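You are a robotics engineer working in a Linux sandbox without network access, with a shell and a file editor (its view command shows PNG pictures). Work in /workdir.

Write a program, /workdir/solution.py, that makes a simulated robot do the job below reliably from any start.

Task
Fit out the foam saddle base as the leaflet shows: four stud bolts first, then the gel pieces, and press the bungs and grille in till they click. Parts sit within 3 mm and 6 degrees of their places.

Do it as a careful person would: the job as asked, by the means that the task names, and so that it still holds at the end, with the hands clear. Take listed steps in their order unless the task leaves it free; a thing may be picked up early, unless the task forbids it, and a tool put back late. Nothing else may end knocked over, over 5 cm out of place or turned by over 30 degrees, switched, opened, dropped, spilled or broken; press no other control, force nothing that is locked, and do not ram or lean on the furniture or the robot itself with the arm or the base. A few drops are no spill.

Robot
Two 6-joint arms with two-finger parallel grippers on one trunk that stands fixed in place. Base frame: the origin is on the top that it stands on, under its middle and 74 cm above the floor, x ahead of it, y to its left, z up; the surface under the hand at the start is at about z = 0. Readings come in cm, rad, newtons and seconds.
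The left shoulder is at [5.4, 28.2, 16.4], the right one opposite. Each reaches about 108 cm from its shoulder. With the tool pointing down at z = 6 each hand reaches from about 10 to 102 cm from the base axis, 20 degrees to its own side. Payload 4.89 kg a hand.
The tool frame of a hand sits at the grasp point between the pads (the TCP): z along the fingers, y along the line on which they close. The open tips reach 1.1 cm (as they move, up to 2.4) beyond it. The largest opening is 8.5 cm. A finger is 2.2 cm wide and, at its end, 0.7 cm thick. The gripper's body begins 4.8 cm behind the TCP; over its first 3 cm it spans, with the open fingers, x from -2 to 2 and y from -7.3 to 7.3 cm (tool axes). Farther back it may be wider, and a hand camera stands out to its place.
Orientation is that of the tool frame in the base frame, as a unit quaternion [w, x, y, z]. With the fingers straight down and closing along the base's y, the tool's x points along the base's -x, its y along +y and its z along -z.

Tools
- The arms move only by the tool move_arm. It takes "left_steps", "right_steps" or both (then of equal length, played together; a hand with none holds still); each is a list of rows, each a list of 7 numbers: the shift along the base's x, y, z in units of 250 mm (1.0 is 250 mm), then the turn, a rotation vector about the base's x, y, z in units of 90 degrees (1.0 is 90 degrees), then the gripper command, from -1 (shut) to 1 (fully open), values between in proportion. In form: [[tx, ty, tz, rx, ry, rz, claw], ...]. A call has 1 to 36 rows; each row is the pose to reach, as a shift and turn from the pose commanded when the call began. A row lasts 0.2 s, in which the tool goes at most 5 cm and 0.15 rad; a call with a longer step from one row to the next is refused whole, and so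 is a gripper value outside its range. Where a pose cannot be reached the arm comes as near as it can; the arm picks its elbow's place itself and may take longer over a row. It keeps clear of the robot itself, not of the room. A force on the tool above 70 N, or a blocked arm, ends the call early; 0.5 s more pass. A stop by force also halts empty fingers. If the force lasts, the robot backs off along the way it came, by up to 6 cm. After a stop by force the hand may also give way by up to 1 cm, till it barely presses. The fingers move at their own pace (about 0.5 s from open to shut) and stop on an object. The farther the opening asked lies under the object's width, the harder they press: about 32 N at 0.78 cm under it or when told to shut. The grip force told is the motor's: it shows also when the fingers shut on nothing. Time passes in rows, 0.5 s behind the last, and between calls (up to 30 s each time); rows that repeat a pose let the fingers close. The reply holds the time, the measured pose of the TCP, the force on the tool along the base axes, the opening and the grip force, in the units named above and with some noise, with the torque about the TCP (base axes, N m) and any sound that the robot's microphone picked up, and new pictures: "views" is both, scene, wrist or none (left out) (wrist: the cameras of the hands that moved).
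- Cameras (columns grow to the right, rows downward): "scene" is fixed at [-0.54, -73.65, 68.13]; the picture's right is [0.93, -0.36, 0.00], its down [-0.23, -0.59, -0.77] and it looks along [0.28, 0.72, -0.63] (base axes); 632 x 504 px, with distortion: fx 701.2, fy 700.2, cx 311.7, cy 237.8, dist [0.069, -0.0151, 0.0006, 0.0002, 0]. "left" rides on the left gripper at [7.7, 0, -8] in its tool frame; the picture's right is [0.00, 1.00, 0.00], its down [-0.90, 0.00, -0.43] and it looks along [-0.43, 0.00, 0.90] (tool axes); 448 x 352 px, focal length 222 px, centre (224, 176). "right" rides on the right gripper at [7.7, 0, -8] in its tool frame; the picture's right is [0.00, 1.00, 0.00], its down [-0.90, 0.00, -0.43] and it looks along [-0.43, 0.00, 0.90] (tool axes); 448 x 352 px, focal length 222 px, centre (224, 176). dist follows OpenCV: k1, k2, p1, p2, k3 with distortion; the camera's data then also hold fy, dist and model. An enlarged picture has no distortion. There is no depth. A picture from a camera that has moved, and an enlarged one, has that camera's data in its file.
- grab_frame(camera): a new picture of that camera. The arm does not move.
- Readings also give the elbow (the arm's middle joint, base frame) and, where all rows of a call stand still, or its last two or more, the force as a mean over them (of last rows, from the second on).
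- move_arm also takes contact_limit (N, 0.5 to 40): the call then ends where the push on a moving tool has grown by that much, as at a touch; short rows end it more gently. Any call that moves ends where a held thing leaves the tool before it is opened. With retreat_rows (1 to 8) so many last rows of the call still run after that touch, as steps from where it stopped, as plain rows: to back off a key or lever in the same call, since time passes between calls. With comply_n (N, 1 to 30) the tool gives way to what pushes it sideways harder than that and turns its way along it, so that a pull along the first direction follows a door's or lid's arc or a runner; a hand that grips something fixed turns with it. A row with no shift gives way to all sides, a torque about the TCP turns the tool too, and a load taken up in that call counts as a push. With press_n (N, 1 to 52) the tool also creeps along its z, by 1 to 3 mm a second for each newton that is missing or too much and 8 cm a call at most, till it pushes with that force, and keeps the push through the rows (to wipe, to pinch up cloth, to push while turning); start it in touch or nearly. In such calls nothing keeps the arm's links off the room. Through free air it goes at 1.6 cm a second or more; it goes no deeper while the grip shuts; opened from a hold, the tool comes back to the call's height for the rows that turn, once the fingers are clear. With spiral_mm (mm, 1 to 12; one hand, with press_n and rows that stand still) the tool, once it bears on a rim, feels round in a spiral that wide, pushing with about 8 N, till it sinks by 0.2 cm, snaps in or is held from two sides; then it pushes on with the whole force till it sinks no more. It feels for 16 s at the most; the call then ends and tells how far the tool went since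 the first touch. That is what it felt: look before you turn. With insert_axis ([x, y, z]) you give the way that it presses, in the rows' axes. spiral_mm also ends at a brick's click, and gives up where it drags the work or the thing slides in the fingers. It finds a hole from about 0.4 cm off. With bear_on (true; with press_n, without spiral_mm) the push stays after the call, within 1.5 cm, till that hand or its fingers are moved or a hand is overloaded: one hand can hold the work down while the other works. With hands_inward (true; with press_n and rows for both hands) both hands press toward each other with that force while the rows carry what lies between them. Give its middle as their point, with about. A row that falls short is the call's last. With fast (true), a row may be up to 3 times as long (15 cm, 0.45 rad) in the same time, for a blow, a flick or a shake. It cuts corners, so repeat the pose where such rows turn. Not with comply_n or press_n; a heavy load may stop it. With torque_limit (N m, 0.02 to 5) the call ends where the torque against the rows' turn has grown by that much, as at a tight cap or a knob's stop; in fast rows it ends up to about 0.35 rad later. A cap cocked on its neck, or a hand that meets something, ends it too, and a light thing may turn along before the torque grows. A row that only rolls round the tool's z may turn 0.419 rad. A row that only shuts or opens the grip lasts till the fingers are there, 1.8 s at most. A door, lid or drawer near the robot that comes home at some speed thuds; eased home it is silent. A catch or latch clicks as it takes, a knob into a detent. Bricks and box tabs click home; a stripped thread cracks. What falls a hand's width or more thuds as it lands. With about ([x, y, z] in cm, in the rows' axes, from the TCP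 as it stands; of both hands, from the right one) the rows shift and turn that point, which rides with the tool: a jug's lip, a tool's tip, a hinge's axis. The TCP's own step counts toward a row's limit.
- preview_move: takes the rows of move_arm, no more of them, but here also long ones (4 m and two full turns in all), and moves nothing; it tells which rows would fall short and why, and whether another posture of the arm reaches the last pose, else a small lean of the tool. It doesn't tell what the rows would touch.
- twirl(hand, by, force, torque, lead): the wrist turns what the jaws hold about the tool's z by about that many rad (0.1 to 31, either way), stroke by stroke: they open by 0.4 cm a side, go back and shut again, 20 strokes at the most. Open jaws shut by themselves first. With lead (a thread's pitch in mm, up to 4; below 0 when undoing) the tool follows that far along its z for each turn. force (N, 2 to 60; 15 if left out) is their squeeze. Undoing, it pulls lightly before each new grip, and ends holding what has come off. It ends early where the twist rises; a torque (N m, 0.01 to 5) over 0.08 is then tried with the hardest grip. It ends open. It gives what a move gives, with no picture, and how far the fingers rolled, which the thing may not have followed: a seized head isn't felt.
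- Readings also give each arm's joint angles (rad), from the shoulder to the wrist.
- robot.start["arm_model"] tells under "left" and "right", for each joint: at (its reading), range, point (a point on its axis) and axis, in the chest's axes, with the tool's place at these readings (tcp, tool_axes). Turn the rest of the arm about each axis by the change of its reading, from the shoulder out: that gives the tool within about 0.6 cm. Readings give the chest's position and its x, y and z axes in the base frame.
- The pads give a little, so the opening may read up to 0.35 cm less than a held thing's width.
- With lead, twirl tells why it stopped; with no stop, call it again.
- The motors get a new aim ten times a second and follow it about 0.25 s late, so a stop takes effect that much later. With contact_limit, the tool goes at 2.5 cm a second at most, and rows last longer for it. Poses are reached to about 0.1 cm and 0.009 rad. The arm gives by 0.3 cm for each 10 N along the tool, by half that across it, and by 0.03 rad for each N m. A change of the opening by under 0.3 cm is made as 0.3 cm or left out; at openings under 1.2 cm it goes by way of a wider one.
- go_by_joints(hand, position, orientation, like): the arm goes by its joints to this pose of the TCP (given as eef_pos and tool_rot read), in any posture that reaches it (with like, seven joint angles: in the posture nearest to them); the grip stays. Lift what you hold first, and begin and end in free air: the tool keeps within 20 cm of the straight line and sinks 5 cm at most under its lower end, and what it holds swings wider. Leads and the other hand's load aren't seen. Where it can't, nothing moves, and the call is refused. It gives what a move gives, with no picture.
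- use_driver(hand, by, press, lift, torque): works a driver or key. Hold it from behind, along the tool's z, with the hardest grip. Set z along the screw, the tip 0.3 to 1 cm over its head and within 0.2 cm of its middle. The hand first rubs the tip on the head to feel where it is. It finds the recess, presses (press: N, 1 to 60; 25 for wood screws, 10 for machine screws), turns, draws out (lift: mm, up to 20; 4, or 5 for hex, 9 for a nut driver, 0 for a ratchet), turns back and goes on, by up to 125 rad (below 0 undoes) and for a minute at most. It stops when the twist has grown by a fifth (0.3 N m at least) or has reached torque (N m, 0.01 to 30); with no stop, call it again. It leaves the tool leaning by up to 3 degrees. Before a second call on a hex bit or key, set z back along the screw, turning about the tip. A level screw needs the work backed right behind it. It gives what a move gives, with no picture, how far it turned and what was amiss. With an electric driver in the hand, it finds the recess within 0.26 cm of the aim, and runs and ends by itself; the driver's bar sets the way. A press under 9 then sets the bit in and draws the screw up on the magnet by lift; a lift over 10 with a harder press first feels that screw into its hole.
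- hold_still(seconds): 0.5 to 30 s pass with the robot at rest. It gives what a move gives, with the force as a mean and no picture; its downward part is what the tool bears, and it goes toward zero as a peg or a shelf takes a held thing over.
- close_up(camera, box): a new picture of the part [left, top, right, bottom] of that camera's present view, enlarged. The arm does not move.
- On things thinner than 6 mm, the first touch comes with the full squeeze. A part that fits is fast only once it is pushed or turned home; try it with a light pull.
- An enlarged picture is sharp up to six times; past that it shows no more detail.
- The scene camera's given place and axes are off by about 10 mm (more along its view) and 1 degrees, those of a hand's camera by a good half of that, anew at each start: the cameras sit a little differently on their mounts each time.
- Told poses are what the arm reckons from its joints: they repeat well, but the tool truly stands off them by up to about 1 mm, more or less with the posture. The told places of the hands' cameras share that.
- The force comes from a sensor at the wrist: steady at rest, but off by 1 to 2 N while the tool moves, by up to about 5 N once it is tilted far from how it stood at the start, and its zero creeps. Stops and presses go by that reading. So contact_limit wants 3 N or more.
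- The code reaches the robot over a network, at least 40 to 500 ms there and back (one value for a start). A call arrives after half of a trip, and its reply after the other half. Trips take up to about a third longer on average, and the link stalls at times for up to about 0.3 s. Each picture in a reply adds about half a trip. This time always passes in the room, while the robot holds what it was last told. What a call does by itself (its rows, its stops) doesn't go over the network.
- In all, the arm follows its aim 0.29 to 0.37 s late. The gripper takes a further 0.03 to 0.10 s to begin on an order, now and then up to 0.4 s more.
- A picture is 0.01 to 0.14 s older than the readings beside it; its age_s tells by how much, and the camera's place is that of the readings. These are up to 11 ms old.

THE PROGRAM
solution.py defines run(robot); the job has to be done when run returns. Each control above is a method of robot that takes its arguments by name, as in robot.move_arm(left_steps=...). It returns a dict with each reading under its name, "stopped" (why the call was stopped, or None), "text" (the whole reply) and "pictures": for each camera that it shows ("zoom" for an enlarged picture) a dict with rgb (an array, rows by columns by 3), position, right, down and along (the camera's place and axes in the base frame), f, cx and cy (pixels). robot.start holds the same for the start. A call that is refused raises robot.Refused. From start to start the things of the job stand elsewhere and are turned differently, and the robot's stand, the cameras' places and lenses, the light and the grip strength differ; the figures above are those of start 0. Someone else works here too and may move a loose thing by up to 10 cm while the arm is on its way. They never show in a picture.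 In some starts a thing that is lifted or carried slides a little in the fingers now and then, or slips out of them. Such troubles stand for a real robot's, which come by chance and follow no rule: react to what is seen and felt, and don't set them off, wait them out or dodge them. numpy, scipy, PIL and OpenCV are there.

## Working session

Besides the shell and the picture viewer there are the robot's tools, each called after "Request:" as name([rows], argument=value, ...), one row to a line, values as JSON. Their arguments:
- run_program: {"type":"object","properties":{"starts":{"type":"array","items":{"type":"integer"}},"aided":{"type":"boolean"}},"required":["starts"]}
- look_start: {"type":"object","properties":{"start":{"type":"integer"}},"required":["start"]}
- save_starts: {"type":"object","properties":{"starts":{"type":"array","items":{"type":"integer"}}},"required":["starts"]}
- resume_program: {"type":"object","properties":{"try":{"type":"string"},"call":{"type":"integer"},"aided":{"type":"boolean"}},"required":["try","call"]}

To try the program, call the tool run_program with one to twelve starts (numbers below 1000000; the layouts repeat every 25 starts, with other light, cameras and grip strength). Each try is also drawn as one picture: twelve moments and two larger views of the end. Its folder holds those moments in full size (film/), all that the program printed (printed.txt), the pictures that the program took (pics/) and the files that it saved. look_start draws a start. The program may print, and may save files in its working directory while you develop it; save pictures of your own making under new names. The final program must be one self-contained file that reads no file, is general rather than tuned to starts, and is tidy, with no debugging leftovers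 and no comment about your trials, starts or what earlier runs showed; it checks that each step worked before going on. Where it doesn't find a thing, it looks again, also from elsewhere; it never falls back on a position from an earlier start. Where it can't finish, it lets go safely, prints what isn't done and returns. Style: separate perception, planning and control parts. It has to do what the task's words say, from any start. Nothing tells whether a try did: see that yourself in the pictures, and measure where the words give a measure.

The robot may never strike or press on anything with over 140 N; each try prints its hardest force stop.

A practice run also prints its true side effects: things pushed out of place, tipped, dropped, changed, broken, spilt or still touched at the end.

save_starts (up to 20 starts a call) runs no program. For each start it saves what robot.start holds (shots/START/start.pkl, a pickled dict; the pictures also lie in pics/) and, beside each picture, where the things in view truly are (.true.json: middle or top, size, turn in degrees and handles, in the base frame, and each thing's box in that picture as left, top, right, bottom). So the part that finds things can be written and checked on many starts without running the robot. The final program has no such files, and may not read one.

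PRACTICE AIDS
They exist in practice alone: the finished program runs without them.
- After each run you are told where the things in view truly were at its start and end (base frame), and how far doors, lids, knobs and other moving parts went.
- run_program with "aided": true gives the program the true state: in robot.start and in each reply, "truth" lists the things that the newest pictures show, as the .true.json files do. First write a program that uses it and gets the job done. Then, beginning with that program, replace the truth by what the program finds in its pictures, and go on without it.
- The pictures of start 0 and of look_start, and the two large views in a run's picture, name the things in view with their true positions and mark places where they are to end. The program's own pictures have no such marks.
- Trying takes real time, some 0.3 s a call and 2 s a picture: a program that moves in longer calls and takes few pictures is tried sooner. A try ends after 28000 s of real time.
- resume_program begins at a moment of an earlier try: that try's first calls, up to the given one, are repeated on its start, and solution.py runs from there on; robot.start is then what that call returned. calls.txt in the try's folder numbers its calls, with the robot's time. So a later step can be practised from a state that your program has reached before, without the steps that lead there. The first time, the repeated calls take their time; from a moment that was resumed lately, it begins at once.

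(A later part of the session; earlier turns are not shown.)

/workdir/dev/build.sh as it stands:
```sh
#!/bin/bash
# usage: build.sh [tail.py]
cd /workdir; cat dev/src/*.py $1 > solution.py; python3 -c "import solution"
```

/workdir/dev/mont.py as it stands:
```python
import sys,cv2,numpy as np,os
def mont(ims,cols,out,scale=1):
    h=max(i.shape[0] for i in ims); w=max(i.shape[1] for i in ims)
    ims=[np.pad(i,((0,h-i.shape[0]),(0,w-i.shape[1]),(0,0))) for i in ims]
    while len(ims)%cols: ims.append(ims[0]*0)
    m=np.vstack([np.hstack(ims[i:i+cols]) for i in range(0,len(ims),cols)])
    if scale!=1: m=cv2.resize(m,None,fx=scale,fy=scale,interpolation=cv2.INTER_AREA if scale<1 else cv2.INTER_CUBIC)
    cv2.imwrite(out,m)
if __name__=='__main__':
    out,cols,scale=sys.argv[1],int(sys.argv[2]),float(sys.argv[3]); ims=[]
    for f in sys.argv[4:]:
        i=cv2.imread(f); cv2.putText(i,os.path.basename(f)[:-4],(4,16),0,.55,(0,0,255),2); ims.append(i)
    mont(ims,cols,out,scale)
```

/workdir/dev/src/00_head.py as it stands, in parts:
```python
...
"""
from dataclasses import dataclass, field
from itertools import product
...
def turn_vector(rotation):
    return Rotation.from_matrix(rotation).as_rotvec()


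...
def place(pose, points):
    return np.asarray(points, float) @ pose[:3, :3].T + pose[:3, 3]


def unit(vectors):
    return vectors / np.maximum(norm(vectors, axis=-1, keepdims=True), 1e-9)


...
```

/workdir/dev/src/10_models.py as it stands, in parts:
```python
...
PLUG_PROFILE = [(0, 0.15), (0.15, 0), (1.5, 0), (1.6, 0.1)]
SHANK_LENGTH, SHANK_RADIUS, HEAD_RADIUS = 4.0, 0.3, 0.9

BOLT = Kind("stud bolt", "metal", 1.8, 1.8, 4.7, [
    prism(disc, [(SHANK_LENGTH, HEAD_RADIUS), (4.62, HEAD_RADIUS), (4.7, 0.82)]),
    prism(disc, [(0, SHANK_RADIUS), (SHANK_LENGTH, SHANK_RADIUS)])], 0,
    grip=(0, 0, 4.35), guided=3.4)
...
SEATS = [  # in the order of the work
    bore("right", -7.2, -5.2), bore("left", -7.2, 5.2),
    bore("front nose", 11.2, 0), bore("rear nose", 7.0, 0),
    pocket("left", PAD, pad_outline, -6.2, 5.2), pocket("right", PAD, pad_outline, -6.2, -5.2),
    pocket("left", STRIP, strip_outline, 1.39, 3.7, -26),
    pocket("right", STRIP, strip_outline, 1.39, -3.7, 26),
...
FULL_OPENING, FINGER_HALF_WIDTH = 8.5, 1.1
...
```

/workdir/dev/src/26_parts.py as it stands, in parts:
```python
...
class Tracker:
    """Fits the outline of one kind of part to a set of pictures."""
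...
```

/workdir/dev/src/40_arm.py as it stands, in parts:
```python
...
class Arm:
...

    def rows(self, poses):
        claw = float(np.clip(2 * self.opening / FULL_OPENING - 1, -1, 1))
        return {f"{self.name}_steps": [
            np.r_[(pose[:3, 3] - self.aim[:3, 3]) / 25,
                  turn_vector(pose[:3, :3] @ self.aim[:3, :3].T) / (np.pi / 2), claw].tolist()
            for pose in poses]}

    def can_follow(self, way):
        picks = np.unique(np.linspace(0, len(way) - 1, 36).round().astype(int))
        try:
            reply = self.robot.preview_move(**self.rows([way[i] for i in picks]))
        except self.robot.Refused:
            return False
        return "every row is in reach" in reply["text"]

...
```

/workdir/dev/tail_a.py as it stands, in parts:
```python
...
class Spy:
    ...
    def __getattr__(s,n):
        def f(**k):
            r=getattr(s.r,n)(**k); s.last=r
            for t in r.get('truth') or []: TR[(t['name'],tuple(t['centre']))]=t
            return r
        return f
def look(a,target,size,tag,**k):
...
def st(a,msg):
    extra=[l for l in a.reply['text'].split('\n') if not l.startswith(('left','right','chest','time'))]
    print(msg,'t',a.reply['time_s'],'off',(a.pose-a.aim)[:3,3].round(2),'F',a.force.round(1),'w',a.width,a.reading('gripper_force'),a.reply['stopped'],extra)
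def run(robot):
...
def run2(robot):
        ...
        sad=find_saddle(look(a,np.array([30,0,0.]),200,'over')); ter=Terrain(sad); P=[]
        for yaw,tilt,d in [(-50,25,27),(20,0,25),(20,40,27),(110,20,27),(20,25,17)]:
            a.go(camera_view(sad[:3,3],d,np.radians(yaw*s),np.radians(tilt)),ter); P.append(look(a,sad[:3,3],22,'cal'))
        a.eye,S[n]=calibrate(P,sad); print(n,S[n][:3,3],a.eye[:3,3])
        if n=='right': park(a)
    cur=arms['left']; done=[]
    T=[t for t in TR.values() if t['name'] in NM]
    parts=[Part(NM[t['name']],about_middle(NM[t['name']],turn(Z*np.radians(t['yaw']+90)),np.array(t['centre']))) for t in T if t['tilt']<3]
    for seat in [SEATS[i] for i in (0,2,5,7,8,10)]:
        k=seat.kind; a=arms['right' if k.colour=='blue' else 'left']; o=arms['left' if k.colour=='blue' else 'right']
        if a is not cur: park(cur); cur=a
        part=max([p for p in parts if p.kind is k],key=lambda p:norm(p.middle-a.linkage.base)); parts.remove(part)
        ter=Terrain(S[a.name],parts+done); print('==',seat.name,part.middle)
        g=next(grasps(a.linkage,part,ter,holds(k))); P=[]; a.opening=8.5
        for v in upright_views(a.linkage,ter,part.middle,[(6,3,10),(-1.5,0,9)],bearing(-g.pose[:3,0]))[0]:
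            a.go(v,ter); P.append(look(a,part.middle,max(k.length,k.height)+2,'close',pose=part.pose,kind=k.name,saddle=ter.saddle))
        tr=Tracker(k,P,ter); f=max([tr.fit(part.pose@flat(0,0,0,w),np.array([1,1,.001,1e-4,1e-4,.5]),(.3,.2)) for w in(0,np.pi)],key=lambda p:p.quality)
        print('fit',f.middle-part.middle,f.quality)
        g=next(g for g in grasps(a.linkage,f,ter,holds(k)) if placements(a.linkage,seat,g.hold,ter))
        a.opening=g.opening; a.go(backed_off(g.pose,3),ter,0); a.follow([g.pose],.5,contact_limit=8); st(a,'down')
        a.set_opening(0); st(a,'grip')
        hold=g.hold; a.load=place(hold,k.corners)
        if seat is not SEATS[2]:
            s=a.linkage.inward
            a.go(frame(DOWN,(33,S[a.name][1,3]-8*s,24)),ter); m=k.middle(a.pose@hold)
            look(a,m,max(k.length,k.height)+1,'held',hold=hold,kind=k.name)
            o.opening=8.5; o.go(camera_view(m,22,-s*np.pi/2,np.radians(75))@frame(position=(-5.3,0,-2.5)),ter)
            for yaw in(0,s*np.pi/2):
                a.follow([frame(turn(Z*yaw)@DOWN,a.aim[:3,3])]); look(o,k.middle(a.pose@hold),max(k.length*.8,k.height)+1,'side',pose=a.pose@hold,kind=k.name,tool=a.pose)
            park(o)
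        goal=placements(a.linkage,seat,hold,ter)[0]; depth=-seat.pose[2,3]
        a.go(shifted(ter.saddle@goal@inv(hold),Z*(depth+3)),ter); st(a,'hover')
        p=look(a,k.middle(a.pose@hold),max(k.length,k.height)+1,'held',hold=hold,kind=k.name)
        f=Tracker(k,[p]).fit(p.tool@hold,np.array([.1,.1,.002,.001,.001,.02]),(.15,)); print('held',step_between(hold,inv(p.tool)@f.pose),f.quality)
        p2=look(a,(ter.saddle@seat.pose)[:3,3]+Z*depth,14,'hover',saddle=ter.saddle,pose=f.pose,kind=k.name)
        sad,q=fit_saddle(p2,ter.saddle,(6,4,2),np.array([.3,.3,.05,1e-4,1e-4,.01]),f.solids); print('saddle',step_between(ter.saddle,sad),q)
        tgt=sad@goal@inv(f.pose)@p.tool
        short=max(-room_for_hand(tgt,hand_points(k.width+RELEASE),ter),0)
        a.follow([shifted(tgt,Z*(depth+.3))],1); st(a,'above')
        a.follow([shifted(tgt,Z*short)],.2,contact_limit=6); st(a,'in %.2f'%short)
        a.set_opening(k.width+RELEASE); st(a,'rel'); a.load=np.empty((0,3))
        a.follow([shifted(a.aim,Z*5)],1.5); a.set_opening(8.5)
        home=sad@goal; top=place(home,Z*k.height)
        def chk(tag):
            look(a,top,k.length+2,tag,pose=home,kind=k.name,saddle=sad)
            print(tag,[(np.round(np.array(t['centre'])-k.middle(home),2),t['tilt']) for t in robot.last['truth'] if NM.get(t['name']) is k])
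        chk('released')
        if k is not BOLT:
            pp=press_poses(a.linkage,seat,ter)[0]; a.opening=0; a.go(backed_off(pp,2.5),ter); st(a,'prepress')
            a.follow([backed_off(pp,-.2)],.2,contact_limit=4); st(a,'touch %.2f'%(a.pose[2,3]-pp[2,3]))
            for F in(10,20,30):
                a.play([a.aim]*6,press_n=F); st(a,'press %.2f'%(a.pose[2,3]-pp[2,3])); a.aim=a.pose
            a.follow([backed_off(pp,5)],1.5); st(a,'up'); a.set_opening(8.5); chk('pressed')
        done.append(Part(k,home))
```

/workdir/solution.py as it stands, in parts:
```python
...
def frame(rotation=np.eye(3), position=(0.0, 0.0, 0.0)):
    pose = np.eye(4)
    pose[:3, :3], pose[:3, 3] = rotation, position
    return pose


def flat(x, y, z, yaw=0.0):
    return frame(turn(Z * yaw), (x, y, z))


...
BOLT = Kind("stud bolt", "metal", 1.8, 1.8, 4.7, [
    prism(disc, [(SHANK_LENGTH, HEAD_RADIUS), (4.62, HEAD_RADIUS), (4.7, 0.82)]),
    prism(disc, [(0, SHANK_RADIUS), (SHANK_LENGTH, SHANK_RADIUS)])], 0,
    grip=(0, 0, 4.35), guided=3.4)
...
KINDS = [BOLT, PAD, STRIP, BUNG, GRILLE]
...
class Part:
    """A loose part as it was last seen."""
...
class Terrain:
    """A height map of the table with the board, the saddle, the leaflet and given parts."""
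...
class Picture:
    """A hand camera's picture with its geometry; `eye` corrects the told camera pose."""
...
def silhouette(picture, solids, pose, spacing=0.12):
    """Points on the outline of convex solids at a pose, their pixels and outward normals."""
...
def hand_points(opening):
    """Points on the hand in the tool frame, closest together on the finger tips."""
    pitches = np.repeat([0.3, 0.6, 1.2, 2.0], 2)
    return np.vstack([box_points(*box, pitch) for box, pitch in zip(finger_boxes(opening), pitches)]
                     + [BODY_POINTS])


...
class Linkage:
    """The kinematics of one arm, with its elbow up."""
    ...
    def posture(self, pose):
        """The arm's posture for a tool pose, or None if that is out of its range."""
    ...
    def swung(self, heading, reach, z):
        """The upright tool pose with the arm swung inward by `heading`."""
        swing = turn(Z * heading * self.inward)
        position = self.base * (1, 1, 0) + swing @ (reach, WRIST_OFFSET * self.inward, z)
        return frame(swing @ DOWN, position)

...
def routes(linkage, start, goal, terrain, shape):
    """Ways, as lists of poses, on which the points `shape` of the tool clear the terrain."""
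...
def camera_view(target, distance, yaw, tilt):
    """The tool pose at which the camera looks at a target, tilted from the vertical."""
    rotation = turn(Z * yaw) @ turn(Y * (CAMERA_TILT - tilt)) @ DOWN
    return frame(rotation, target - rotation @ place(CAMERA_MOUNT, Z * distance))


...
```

Request:
run_program(starts=[11,6], aided=true)

```text
start 11: the program crashed; ended at 89 s after 61 calls; force stops 0; side effects: gel stud2 is still touched; picture: runs/008_start11/film.png
truly, at the start (base frame, cm): stud bolt middle [24.0, 19.0, 3.6], turned -90.0 degrees; stud bolt middle [24.0, 24.0, 3.6], turned -90.0 degrees; stud bolt middle [29.0, 19.0, 3.6], turned -90.0 degrees; stud bolt middle [29.0, 24.0, 3.6], turned -90.0 degrees; large gel pad middle [25.5, -17.0, 2.0], turned -70.0 degrees; large gel pad middle [34.4, -30.5, 2.0], turned 98.0 degrees; slim gel strip middle [48.3, -15.7, 2.0], turned -107.0 degrees; slim gel strip middle [37.0, -22.0, 2.0], turned -102.0 degrees; orange bung middle [36.5, 17.0, 2.0], turned -90.0 degrees; orange bung middle [41.6, 27.6, 2.0], turned -44.0 degrees; vent grille middle [45.0, 17.0, 2.0], turned -75.0 degrees; gel leaflet middle [63.0, 0.0, 13.3], turned -90.0 degrees; foam saddle base middle [36.2, 0.0, 5.2], turned -90.0 degrees; gel work board middle [35.5, 0.0, 2.3], turned -90.0 degrees; yellow cloth middle [37.6, 48.2, 1.8], its own corners [[26.0, 44.4, 0.1], [35.1, 47.7, 0.1], [49.4, 57.6, 0.1], [38.7, 43.6, 5.5]], 21% lying open
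truly, at the end (base frame, cm): stud bolt middle [24.0, 19.0, 3.6], turned -90.0 degrees; stud bolt middle [24.0, 24.0, 3.6], turned -90.0 degrees; stud bolt middle [32.7, 8.0, 20.1], turned -77.0 degrees; stud bolt middle [29.0, 24.0, 3.6], turned -90.0 degrees; large gel pad middle [25.5, -17.0, 2.0], turned -70.0 degrees; large gel pad middle [34.4, -30.5, 2.0], turned 98.0 degrees; slim gel strip middle [48.3, -15.7, 2.0], turned -107.0 degrees; slim gel strip middle [37.0, -22.0, 2.0], turned -102.0 degrees; orange bung middle [36.5, 17.0, 2.0], turned -90.0 degrees; orange bung middle [41.6, 27.6, 2.0], turned -43.0 degrees; vent grille middle [45.0, 17.0, 2.0], turned -75.0 degrees; foam saddle base middle [36.2, 0.0, 5.2], turned -90.0 degrees; gel work board middle [35.5, 0.0, 2.3], turned -90.0 degrees; gel leaflet middle [63.0, 0.0, 13.3], turned -90.0 degrees
right [34.978  0.05   7.5  ] [-0.159  0.122 -1.15 ]
left [35.079  0.033  7.5  ] [-0.208  0.311  0.104]
== right stud bolt [29.  19.   3.6]
fit [ 0.145  0.048 -0.   ] 0.5555555555555556
down t 84.0 off [0.01 0.   0.03] F [-0.5  0.5  0.4] w 3.63 0.1 None []
grip t 85.6 off [0.02 0.   0.04] F [-0.2  0.6  0.7] w 1.77 31.8 None []
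Traceback (most recent call last):
  File "solution.py", line 1111, in run
    try: run2(Spy(robot))
         ~~~~^^^^^^^^^^^^
  File "solution.py", line 1148, in run2
    o.opening=8.5; o.go(camera_view(m,22,-s*np.pi/2,np.radians(75))@frame(position=(-5.3,0,-2.5)),ter)
                   ~~~~^^^^^^^^^^^^^^^^^^^^^^^^^^^^^^^^^^^^^^^^^^^^^^^^^^^^^^^^^^^^^^^^^^^^^^^^^^^^^^^
  File "solution.py", line 1074, in go
    raise Trouble(f"the {self.name} arm has no free way")
<run_path>.Trouble: the right arm has no free way

start 6: the program crashed; ended at 114 s after 65 calls; force stops 0; side effects: gel stud0 is still touched; picture: runs/008_start6/film.png
truly, at the start (base frame, cm): stud bolt middle [23.8, 10.0, 3.6], turned -3.0 degrees; stud bolt middle [24.0, 19.0, 3.6], turned -90.0 degrees; stud bolt middle [29.0, 14.0, 3.6], turned -90.0 degrees; stud bolt middle [29.0, 19.0, 3.6], turned -90.0 degrees; large gel pad middle [22.0, -21.3, 2.0], turned -78.0 degrees; large gel pad middle [22.7, -31.7, 2.0], turned -157.0 degrees; slim gel strip middle [44.2, -24.3, 2.0], turned 163.0 degrees; slim gel strip middle [37.0, -27.0, 2.0], turned -102.0 degrees; orange bung middle [36.5, 12.0, 2.0], turned -90.0 degrees; orange bung middle [39.7, 22.1, 2.0], turned -22.0 degrees; vent grille middle [45.0, 12.0, 2.0], turned -75.0 degrees; gel leaflet middle [63.2, -6.6, 13.3], turned -90.0 degrees; yellow cloth middle [37.6, 43.2, 1.8], its own corners [[26.0, 39.4, 0.1], [35.1, 42.7, 0.1], [49.4, 52.6, 0.1], [38.7, 38.6, 5.5]], 21% lying open; foam saddle base middle [36.2, -5.0, 5.2], turned -90.0 degrees
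truly, at the end (base frame, cm): stud bolt middle [32.9, 3.0, 20.1], turned 44.0 degrees; stud bolt middle [24.0, 19.0, 3.6], turned -90.0 degrees; stud bolt middle [29.0, 14.0, 3.6], turned -90.0 degrees; stud bolt middle [29.0, 19.0, 3.6], turned -90.0 degrees; large gel pad middle [22.0, -21.3, 2.0], turned -79.0 degrees; large gel pad middle [22.7, -31.7, 2.0], turned -157.0 degrees; slim gel strip middle [44.2, -24.3, 2.0], turned 163.0 degrees; slim gel strip middle [37.0, -27.0, 2.0], turned -102.0 degrees; orange bung middle [36.5, 12.0, 2.0], turned -90.0 degrees; vent grille middle [45.0, 12.0, 2.0], turned -75.0 degrees; foam saddle base middle [36.2, -5.0, 5.2], turned -90.0 degrees; gel work board middle [35.5, -5.0, 2.3], turned -90.0 degrees; gel leaflet middle [63.2, -6.6, 13.3], turned -90.0 degrees
right [34.944 -4.879  7.5  ] [-0.431 -0.132 -0.573]
left [35.033 -4.948  7.5  ] [ 0.197 -0.287  0.504]
== right stud bolt [23.8 10.   3.6]
fit [ 0.109  0.052 -0.   ] 0.6624203821656051
down t 104.2 off [0.04 0.01 0.  ] F [ 0.  -0.   0.2] w 3.63 0.0 None []
grip t 106.4 off [ 0.04 -0.    0.03] F [-0.2  0.   0.7] w 1.76 33.1 None []
Traceback (most recent call last):
  File "solution.py", line 1111, in run
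    try: run2(Spy(robot))
         ~~~~^^^^^^^^^^^^
  File "solution.py", line 1148, in run2
    o.opening=8.5; o.go(camera_view(m,22,-s*np.pi/2,np.radians(75))@frame(position=(-5.3,0,-2.5)),ter)
                   ~~~~^^^^^^^^^^^^^^^^^^^^^^^^^^^^^^^^^^^^^^^^^^^^^^^^^^^^^^^^^^^^^^^^^^^^^^^^^^^^^^^
  File "solution.py", line 1074, in go
    raise Trouble(f"the {self.name} arm has no free way")
<run_path>.Trouble: the right arm has no free way
```

```bash
cd /workdir && tail -12 runs/008_start11/calls.txt | cut -c1-250; python3 - <<'EOF'
import sys,time;sys.path[:0]=['/workdir']
from solution import *
lk=Linkage(np.array([6,-42,16.4])); ter=Terrain(flat(35,0,7.5))
g=camera_view(np.array([33,8,20.]),22,np.pi/2,np.radians(75))@frame(position=(-5.3,0,-2.5))
print(g,lk.posture(g) is not None)
t=time.time()
for w in routes(lk,lk.swung(np.radians(-100),46,32),g,ter,hand_points(8.5)): print(len(w),np.array(w)[::12,:3,3].round().tolist(),time.time()-t)
EOF
```

```text
50 79.4 s move_arm
51 79.5 s close_up
52 79.7 s preview_move
53 81.0 s move_arm
54 84.0 s move_arm
55 85.6 s move_arm
56 85.7 s preview_move
57 88.7 s move_arm
58 88.8 s close_up
59 88.9 s preview_move
60 89.0 s preview_move
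61 89.1 s preview_move
[[-0.    -1.     0.    33.   ]
 [-0.649  0.     0.761 -0.64 ]
 [-0.761  0.    -0.649 31.997]
 [ 0.     0.     0.     1.   ]] True
64 [[11.0, -90.0, 32.0], [33.0, -82.0, 32.0], [48.0, -66.0, 32.0], [55.0, -44.0, 32.0], [50.0, -21.0, 32.0], [36.0, -3.0, 32.0]] 0.10413956642150879
64 [[11.0, -90.0, 32.0], [33.0, -82.0, 32.0], [48.0, -66.0, 32.0], [55.0, -44.0, 32.0], [50.0, -21.0, 32.0], [36.0, -3.0, 32.0]] 0.14747834205627441
64 [[11.0, -90.0, 32.0], [33.0, -82.0, 33.0], [48.0, -66.0, 33.0], [55.0, -44.0, 35.0], [50.0, -21.0, 34.0], [36.0, -3.0, 32.0]] 0.19007182121276855
```

View /workdir/runs/008_start11/film.png

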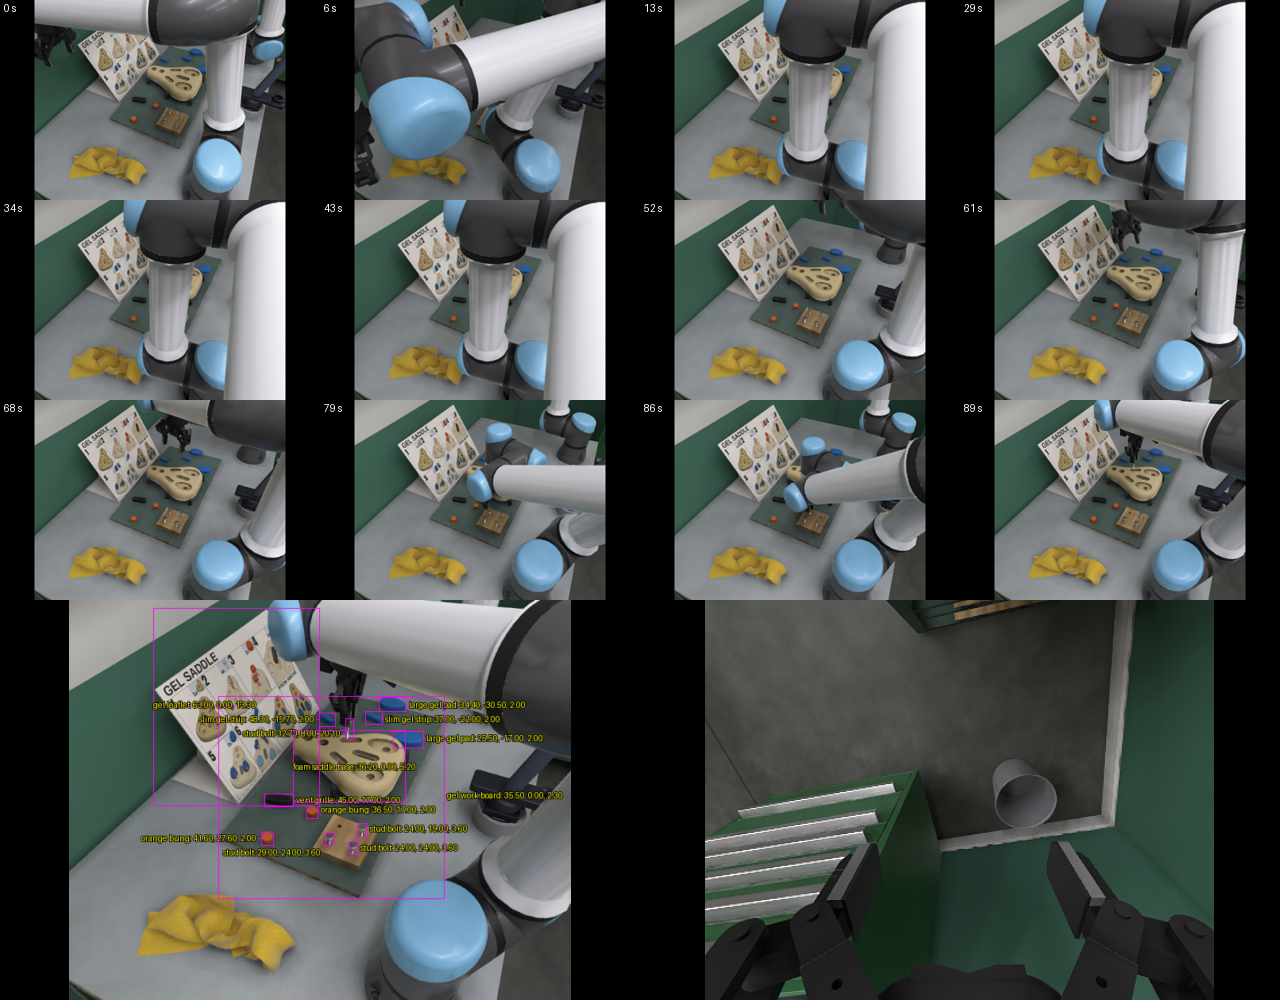

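```bash
cd /workdir && sed -i 's/camera_view(m,22,-s\*np.pi\/2,np.radians(75))@frame(position=(-5.3,0,-2.5))/camera_view(m,29,-s*np.pi\/2,np.radians(86))/; s/np.radians(-100),46,32/np.radians(-80),44,32/' dev/tail_a.py && dev/build.sh dev/tail_a.py
```

```text
(no output)
```

Request:
run_program(starts=[11,6], aided=true)

```text
start 11: the program crashed; ended at 155 s after 106 calls; force stops 0; side effects: none; picture: runs/009_start11/film.png
truly, at the start (base frame, cm): stud bolt middle [24.0, 19.0, 3.6], turned -90.0 degrees; stud bolt middle [24.0, 24.0, 3.6], turned -90.0 degrees; stud bolt middle [29.0, 19.0, 3.6], turned -90.0 degrees; stud bolt middle [29.0, 24.0, 3.6], turned -90.0 degrees; large gel pad middle [25.5, -17.0, 2.0], turned -70.0 degrees; large gel pad middle [34.4, -30.5, 2.0], turned 98.0 degrees; slim gel strip middle [48.3, -15.7, 2.0], turned -107.0 degrees; slim gel strip middle [37.0, -22.0, 2.0], turned -102.0 degrees; orange bung middle [36.5, 17.0, 2.0], turned -90.0 degrees; orange bung middle [41.6, 27.6, 2.0], turned -44.0 degrees; vent grille middle [45.0, 17.0, 2.0], turned -75.0 degrees; gel leaflet middle [63.0, 0.0, 13.3], turned -90.0 degrees; foam saddle base middle [36.2, 0.0, 5.2], turned -90.0 degrees; gel work board middle [35.5, 0.0, 2.3], turned -90.0 degrees; yellow cloth middle [37.6, 48.2, 1.8], its own corners [[26.0, 44.4, 0.1], [35.1, 47.7, 0.1], [49.4, 57.6, 0.1], [38.7, 43.6, 5.5]], 21% lying open
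truly, at the end (base frame, cm): stud bolt middle [46.0, 0.0, 4.0], turned 168.0 degrees; stud bolt middle [24.0, 24.0, 3.6], turned -90.0 degrees; stud bolt middle [27.7, -5.2, 4.0], turned -51.0 degrees; stud bolt middle [29.0, 24.0, 3.6], turned -90.0 degrees; large gel pad middle [25.5, -17.0, 2.0], turned -70.0 degrees; large gel pad middle [34.4, -30.5, 2.0], turned 98.0 degrees; slim gel strip middle [48.3, -15.7, 2.0], turned -107.0 degrees; slim gel strip middle [37.0, -22.0, 2.0], turned -102.0 degrees; orange bung middle [36.5, 17.0, 2.0], turned -90.0 degrees; orange bung middle [41.6, 27.6, 2.0], turned -43.0 degrees; vent grille middle [45.0, 17.0, 2.0], turned -75.0 degrees; foam saddle base middle [36.2, 0.0, 5.2], turned -90.0 degrees; gel leaflet middle [63.0, 0.0, 13.3], turned -90.0 degrees; gel work board middle [35.5, 0.0, 2.3], turned -90.0 degrees
 w 1.8 31.4 None []
hover t 109.2 off [ 0.01  0.   -0.06] F [-0.3  0.6  0.4] w 1.8 31.8 None []
held [ 0.034 -0.003 -0.     0.001 -0.     0.006] 0.7201646090534979
saddle [-0.015 -0.013  0.022 -0.    -0.    -0.   ] 1.0
above t 111.6 off [ 0.01 -0.01  0.01] F [-0.5  0.2  0.6] w 1.8 31.8 None []
in 1.16 t 119.1 off [ 0.01 -0.01  0.06] F [-0.4  0.4  0.8] w 1.8 31.8 None []
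rel t 120.7 off [ 0.02 -0.02  0.01] F [-0.4  0.5  1.2] w 2.6 0.0 None []
released [(array([-3.84, 24.16, -0.37]), 0), (array([-3.84, 29.16, -0.37]), 0), (array([-0.14, -0.04,  0.03]), 0), (array([ 1.16, 29.16, -0.37]), 0)]
== front nose stud bolt [24.  19.   3.6]
fit [ 0.126  0.044 -0.   ] 0.5994152046783626
down t 135.6 off [ 0.02 -0.01  0.  ] F [-0.1  0.2  0. ] w 3.6 0.0 None []
grip t 137.2 off [ 0.02 -0.01  0.01] F [-0.2  0.2  0.4] w 1.77 31.6 None []
hover t 142.5 off [-0.04 -0.03 -0.02] F [-0.7  0.3  1. ] w 1.77 31.9 None []
held [ 0.028 -0.014 -0.     0.001 -0.     0.001] 0.693121693121693
saddle [-0.038  0.035 -0.023 -0.     0.    -0.002] 1.0
above t 145.0 off [ 0.01 -0.04  0.01] F [-0.5  0.3  1.4] w 1.77 31.7 None []
in 2.42 t 148.2 off [0. 0. 0.] F [-0.8  0.3  1.8] w 1.77 31.8 stopped in row 14 (left hand): the force on the tool changed by as much as was asked; the commanded pose now lies on the row's line, as far along as the tool got ["stopped in row 14 (left hand): the force on the tool changed by as much as was asked; the commanded pose now lies on the row's line, as far along as the tool got"]
rel t 149.9 off [0. 0. 0.] F [-0.4  0.3  1.5] w 2.64 0.1 None []
released [(array([-0.23, -0.05,  0.07]), 0), (array([-22.23,  23.95,  -0.33]), 0), (array([-18.53,  -5.25,   0.07]), 0), (array([-17.23,  23.95,  -0.33]), 0)]
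Traceback (most recent call last):
  File "solution.py", line 1111, in run
    try: run2(Spy(robot))
         ~~~~^^^^^^^^^^^^
  File "solution.py", line 1132, in run2
    if a is not cur: park(cur); cur=a
                     ~~~~^^^^^
  File "solution.py", line 1116, in park
    def park(a): a.go(a.linkage.swung(np.radians(-80),44,32),ter,0)
                 ~~~~^^^^^^^^^^^^^^^^^^^^^^^^^^^^^^^^^^^^^^^^^^^^^^
  File "solution.py", line 1074, in go
    raise Trouble(f"the {self.name} arm has no free way")
<run_path>.Trouble: the left arm has no free way

start 6: the program crashed; ended at 194 s after 105 calls; force stops 0; side effects: none; picture: runs/009_start6/film.png
truly, at the start (base frame, cm): stud bolt middle [23.8, 10.0, 3.6], turned -3.0 degrees; stud bolt middle [24.0, 19.0, 3.6], turned -90.0 degrees; stud bolt middle [29.0, 14.0, 3.6], turned -90.0 degrees; stud bolt middle [29.0, 19.0, 3.6], turned -90.0 degrees; large gel pad middle [22.0, -21.3, 2.0], turned -78.0 degrees; large gel pad middle [22.7, -31.7, 2.0], turned -157.0 degrees; slim gel strip middle [44.2, -24.3, 2.0], turned 163.0 degrees; slim gel strip middle [37.0, -27.0, 2.0], turned -102.0 degrees; orange bung middle [36.5, 12.0, 2.0], turned -90.0 degrees; orange bung middle [39.7, 22.1, 2.0], turned -22.0 degrees; vent grille middle [45.0, 12.0, 2.0], turned -75.0 degrees; gel leaflet middle [63.2, -6.6, 13.3], turned -90.0 degrees; yellow cloth middle [37.6, 43.2, 1.8], its own corners [[26.0, 39.4, 0.1], [35.1, 42.7, 0.1], [49.4, 52.6, 0.1], [38.7, 38.6, 5.5]], 21% lying open; foam saddle base middle [36.2, -5.0, 5.2], turned -90.0 degrees
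truly, at the end (base frame, cm): stud bolt middle [28.1, -8.9, 7.2], turned -2.0 degrees; stud bolt middle [24.0, 19.0, 3.6], turned -90.0 degrees; stud bolt middle [46.1, -5.0, 4.0], turned 167.0 degrees; stud bolt middle [29.0, 19.0, 3.6], turned -90.0 degrees; large gel pad middle [22.0, -21.3, 2.0], turned -78.0 degrees; large gel pad middle [22.7, -31.7, 2.0], turned -157.0 degrees; slim gel strip middle [44.2, -24.3, 2.0], turned 164.0 degrees; slim gel strip middle [37.0, -27.0, 2.0], turned -102.0 degrees; orange bung middle [36.5, 12.0, 2.0], turned -90.0 degrees; orange bung middle [39.7, 22.1, 2.0], turned -22.0 degrees; vent grille middle [45.0, 12.0, 2.0], turned -75.0 degrees; foam saddle base middle [36.2, -5.0, 5.2], turned -90.0 degrees; gel leaflet middle [63.2, -6.6, 13.3], turned -90.0 degrees; gel work board middle [35.5, -5.0, 2.3], turned -90.0 degrees

hover t 135.3 off [-0.   -0.03  0.04] F [ 0.1  0.  -0.1] w 1.81 32.7 None []
held [-0.032  0.049 -0.     0.001  0.001  0.002] 0.5137254901960784
saddle [-0.015 -0.002 -0.001 -0.    -0.    -0.001] 0.995575221238938
above t 139.1 off [ 0.01 -0.    0.01] F [ 0.6 -0.1 -0. ] w 1.81 32.7 None []
in 1.18 t 143.0 off [0. 0. 0.] F [ 0.2 -0.3  1.5] w 1.81 32.5 stopped in row 15 (left hand): the force on the tool changed by as much as was asked; the commanded pose now lies on the row's line, as far along as the tool got ["stopped in row 15 (left hand): the force on the tool changed by as much as was asked; the commanded pose now lies on the row's line, as far along as the tool got"]
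rel t 145.2 off [0. 0. 0.] F [ 0.2 -0.4  0.8] w 2.65 0.0 None []
released [(array([0.3 , 1.24, 3.25]), 53), (array([-3.8 , 29.14, -0.35]), 0), (array([ 1.2 , 24.14, -0.35]), 0), (array([ 1.2 , 29.14, -0.35]), 0)]
== front nose stud bolt [29.  14.   3.6]
fit [ 0.129  0.062 -0.   ] 0.5114942528735632
down t 164.5 off [ 0.01 -0.04 -0.01] F [ 0.1 -0.4  0.4] w 3.63 0.0 None []
grip t 166.5 off [ 0.01 -0.04  0.  ] F [ 0.1 -0.3  0.8] w 1.76 33.1 None []
hover t 172.4 off [-0.02 -0.03 -0.02] F [-0.2 -0.1 -0.2] w 1.76 33.2 None []
held [-0.057 -0.03  -0.    -0.001  0.001 -0.   ] 0.5261044176706827
saddle [-0.022 -0.014 -0.026  0.     0.    -0.002] 1.0
above t 176.2 off [-0.01 -0.08  0.02] F [ 0.  -0.3  0.2] w 1.76 32.6 None []
in 2.21 t 183.2 off [-0.02 -0.01 -0.06] F [ 0.2 -0.3  0.2] w 1.76 33.1 None []
rel t 185.2 off [-0.02 -0.01 -0.06] F [ 0.  -0.3  0.4] w 2.65 0.0 None []
released [(array([-18.11,  -3.9 ,   3.28]), 53), (array([-22.21,  24.  ,  -0.32]), 0), (array([-0.11,  0.  ,  0.08]), 0), (array([-17.21,  24.  ,  -0.32]), 0)]
Traceback (most recent call last):
  File "solution.py", line 1111, in run
    try: run2(Spy(robot))
         ~~~~^^^^^^^^^^^^
  File "solution.py", line 1132, in run2
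    if a is not cur: park(cur); cur=a
                     ~~~~^^^^^
  File "solution.py", line 1116, in park
    def park(a): a.go(a.linkage.swung(np.radians(-80),44,32),ter,0)
                 ~~~~^^^^^^^^^^^^^^^^^^^^^^^^^^^^^^^^^^^^^^^^^^^^^^
  File "solution.py", line 1074, in go
    raise Trouble(f"the {self.name} arm has no free way")
<run_path>.Trouble: the left arm has no free way
```

```bash
cd /workdir && cat > dev/lg.py <<'EOF'
import sys;sys.path[:0]=['/workdir','/workdir/dev']
from solution import *
from mont import mont
import pickle,time,glob
np.set_printoptions(precision=3,suppress=True,linewidth=170)
KN={k.name:k for k in KINDS}
def load(r): return pickle.load(open(glob.glob(f'/workdir/runs/{r}/log.pkl')[0],'rb'))
def pic(l): return Picture(l['data'],l['eye'],l['mount'],l['width'])
def raw(l): return np.ascontiguousarray(l['data']['rgb'][:,:,::-1])
def draw(p,parts,im=None,col=(0,0,255)):
    im=p.rgb[:,:,::-1].astype(np.uint8).copy() if im is None else im
    for q in parts:
        for u in silhouette(p,q.kind.solids,q.pose,.1)[1]: cv2.circle(im,tuple(np.clip(u,-99,999).round().astype(int)),0,col,-1)
    return im
EOF
python3 - <<'EOF'
import sys;sys.path[:0]=['/workdir/dev']
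from lg import *
ims=[]
for r in('009_start11','009_start6'):
    L=load(r); print([l['tag'] for l in L][12:])
    for l in L[14:21]:
        p=pic(l); im=raw(l)
        if l['tag']=='held': draw(p,[Part(BOLT,p.tool@l['hold'])],im)
        if l['tag'] in('side','released'): draw(p,[Part(BOLT,l['pose'])],im)
        ims.append(im)
mont([ims[i] for i in(1,2,3,4,5,8,9,10,11)],3,'/workdir/view/a.png')
EOF
```

```text
['close', 'close', 'held', 'side', 'side', 'held', 'hover', 'released', 'close', 'close', 'held', 'hover', 'released']
['close', 'close', 'held', 'side', 'side', 'held', 'hover', 'released', 'close', 'close', 'held', 'hover', 'released']
```

View /workdir/view/a.png

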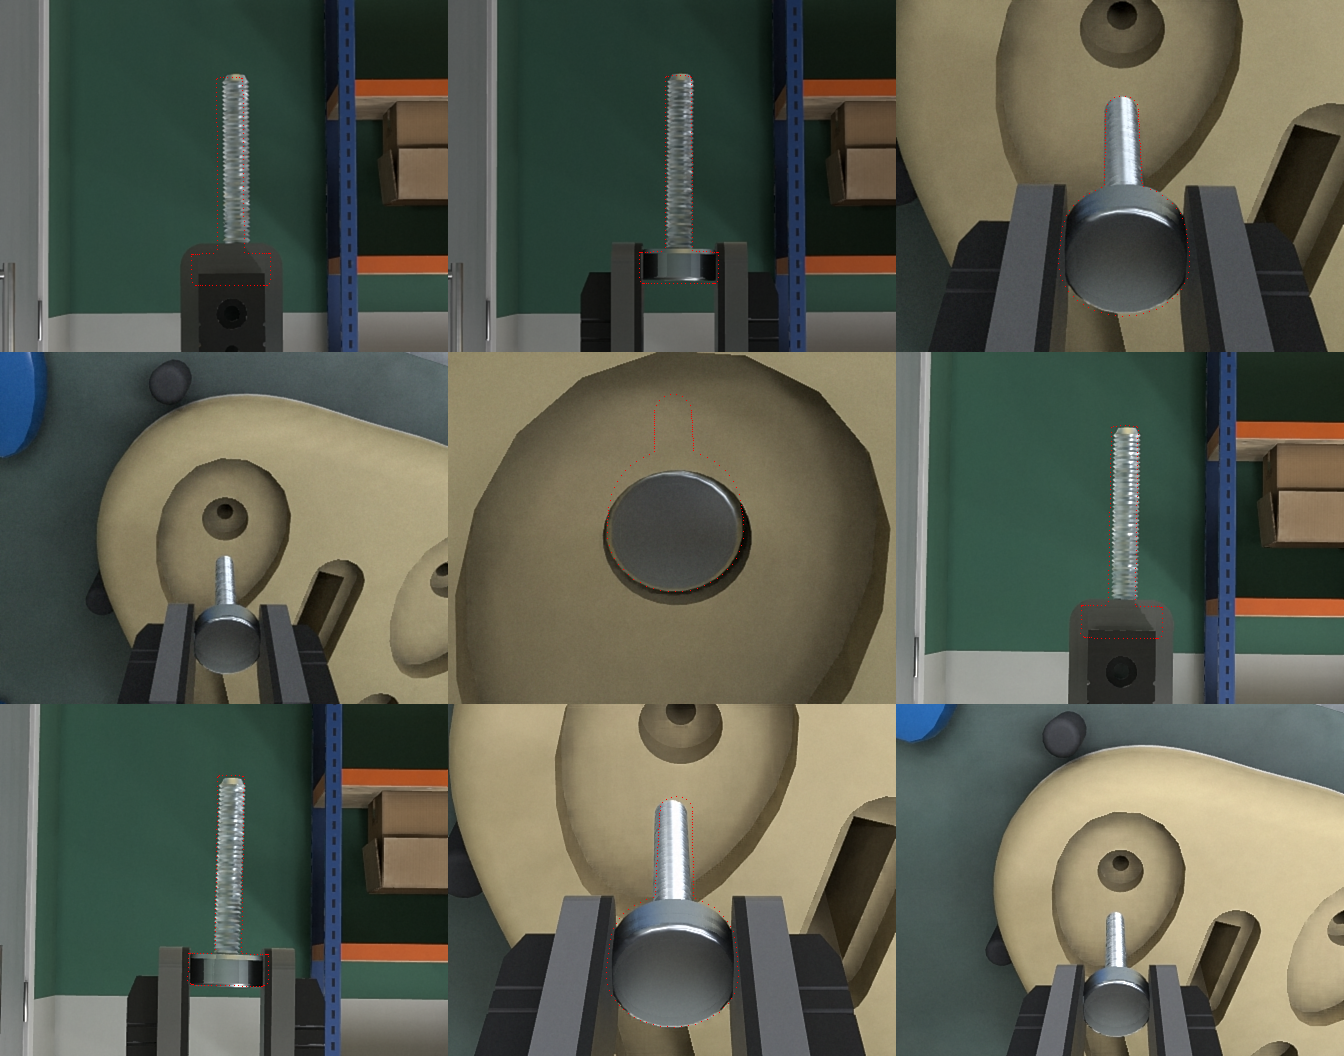

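```bash
cd /workdir && python3 - <<'EOF'
p='/workdir/dev/src/40_arm.py'; s=open(p).read()
a=s.index("    def rows("); b=s.index("    def can_follow")
s=s[:a]+'''    def rows(self, poses):
        claw, rows, last = np.clip(2 * self.opening / FULL_OPENING - 1, -1, 1), [], np.zeros(3)
        for pose in poses:
            short = turn_vector(pose[:3, :3] @ self.aim[:3, :3].T)
            last = min(short, short - 2 * np.pi * unit(short), key=lambda way: norm(way - last))
            shift = pose[:3, 3] - self.aim[:3, 3]
            rows.append(np.r_[shift / 25, last / (np.pi / 2), claw].tolist())
        return {f"{self.name}_steps": rows}

'''+s[b:]
open(p,'w').write(s)
p='/workdir/dev/src/10_models.py'; s=open(p).read()
s=s.replace("[(SHANK_LENGTH, HEAD_RADIUS), (4.62, HEAD_RADIUS), (4.7, 0.82)]","[(SHANK_LENGTH, 0.84), (4.06, HEAD_RADIUS), (4.62, HEAD_RADIUS), (4.7, 0.82)]")
s=s.replace("[(0, SHANK_RADIUS), (SHANK","[(0, 0.18), (0.14, SHANK_RADIUS), (SHANK").replace("= 4.0, 0.3, 0.9","= 4.0, 0.29, 0.9")
open(p,'w').write(s)
p='/workdir/dev/src/00_head.py'; s=open(p).read()
s=s.replace("import dataclass, field","import dataclass, replace")
open(p,'w').write(s)
open('/workdir/dev/src/28_checks.py','w').write('''def fit_held(picture, kind, hold, slack, coarse):
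    """The part in the hand; the slack is in the tool's axes, about the point of grip."""
    pivot = frame(position=place(hold, kind.grip))
    about_pivot = replace(kind, solids=[place(inv(pivot) @ hold, solid) for solid in kind.solids])
    fit = Tracker(about_pivot, [picture]).fit(picture.tool @ pivot, np.array(slack), coarse)
    return Part(kind, fit.pose @ inv(pivot) @ hold, fit.quality)


''')
p='/workdir/dev/tail_a.py'; s=open(p).read()
s=s.replace("Tracker(k,[p]).fit(p.tool@hold,np.array([.1,.1,.002,.001,.001,.02]),(.15,))","fit_held(p,k,hold,[.1,.1,.002,.01 if k is BOLT else .001,.005 if k is BOLT else .001,.02],(.15,))")
s=s.replace("            return r\n","            if n=='preview_move' and 'every row' not in r['text']: print('PV',r['text'][:200])\n            return r\n")
s=s.replace("(0,2,5,7,8,10)","(0,5,7,8,10)").replace("if seat is not SEATS[2]:","if k is not BOLT:").replace("a.reply['stopped'],extra)","[e[:90] for e in extra])")
open(p,'w').write(s)
EOF
dev/build.sh dev/tail_a.py
```

```text
(no output)
```

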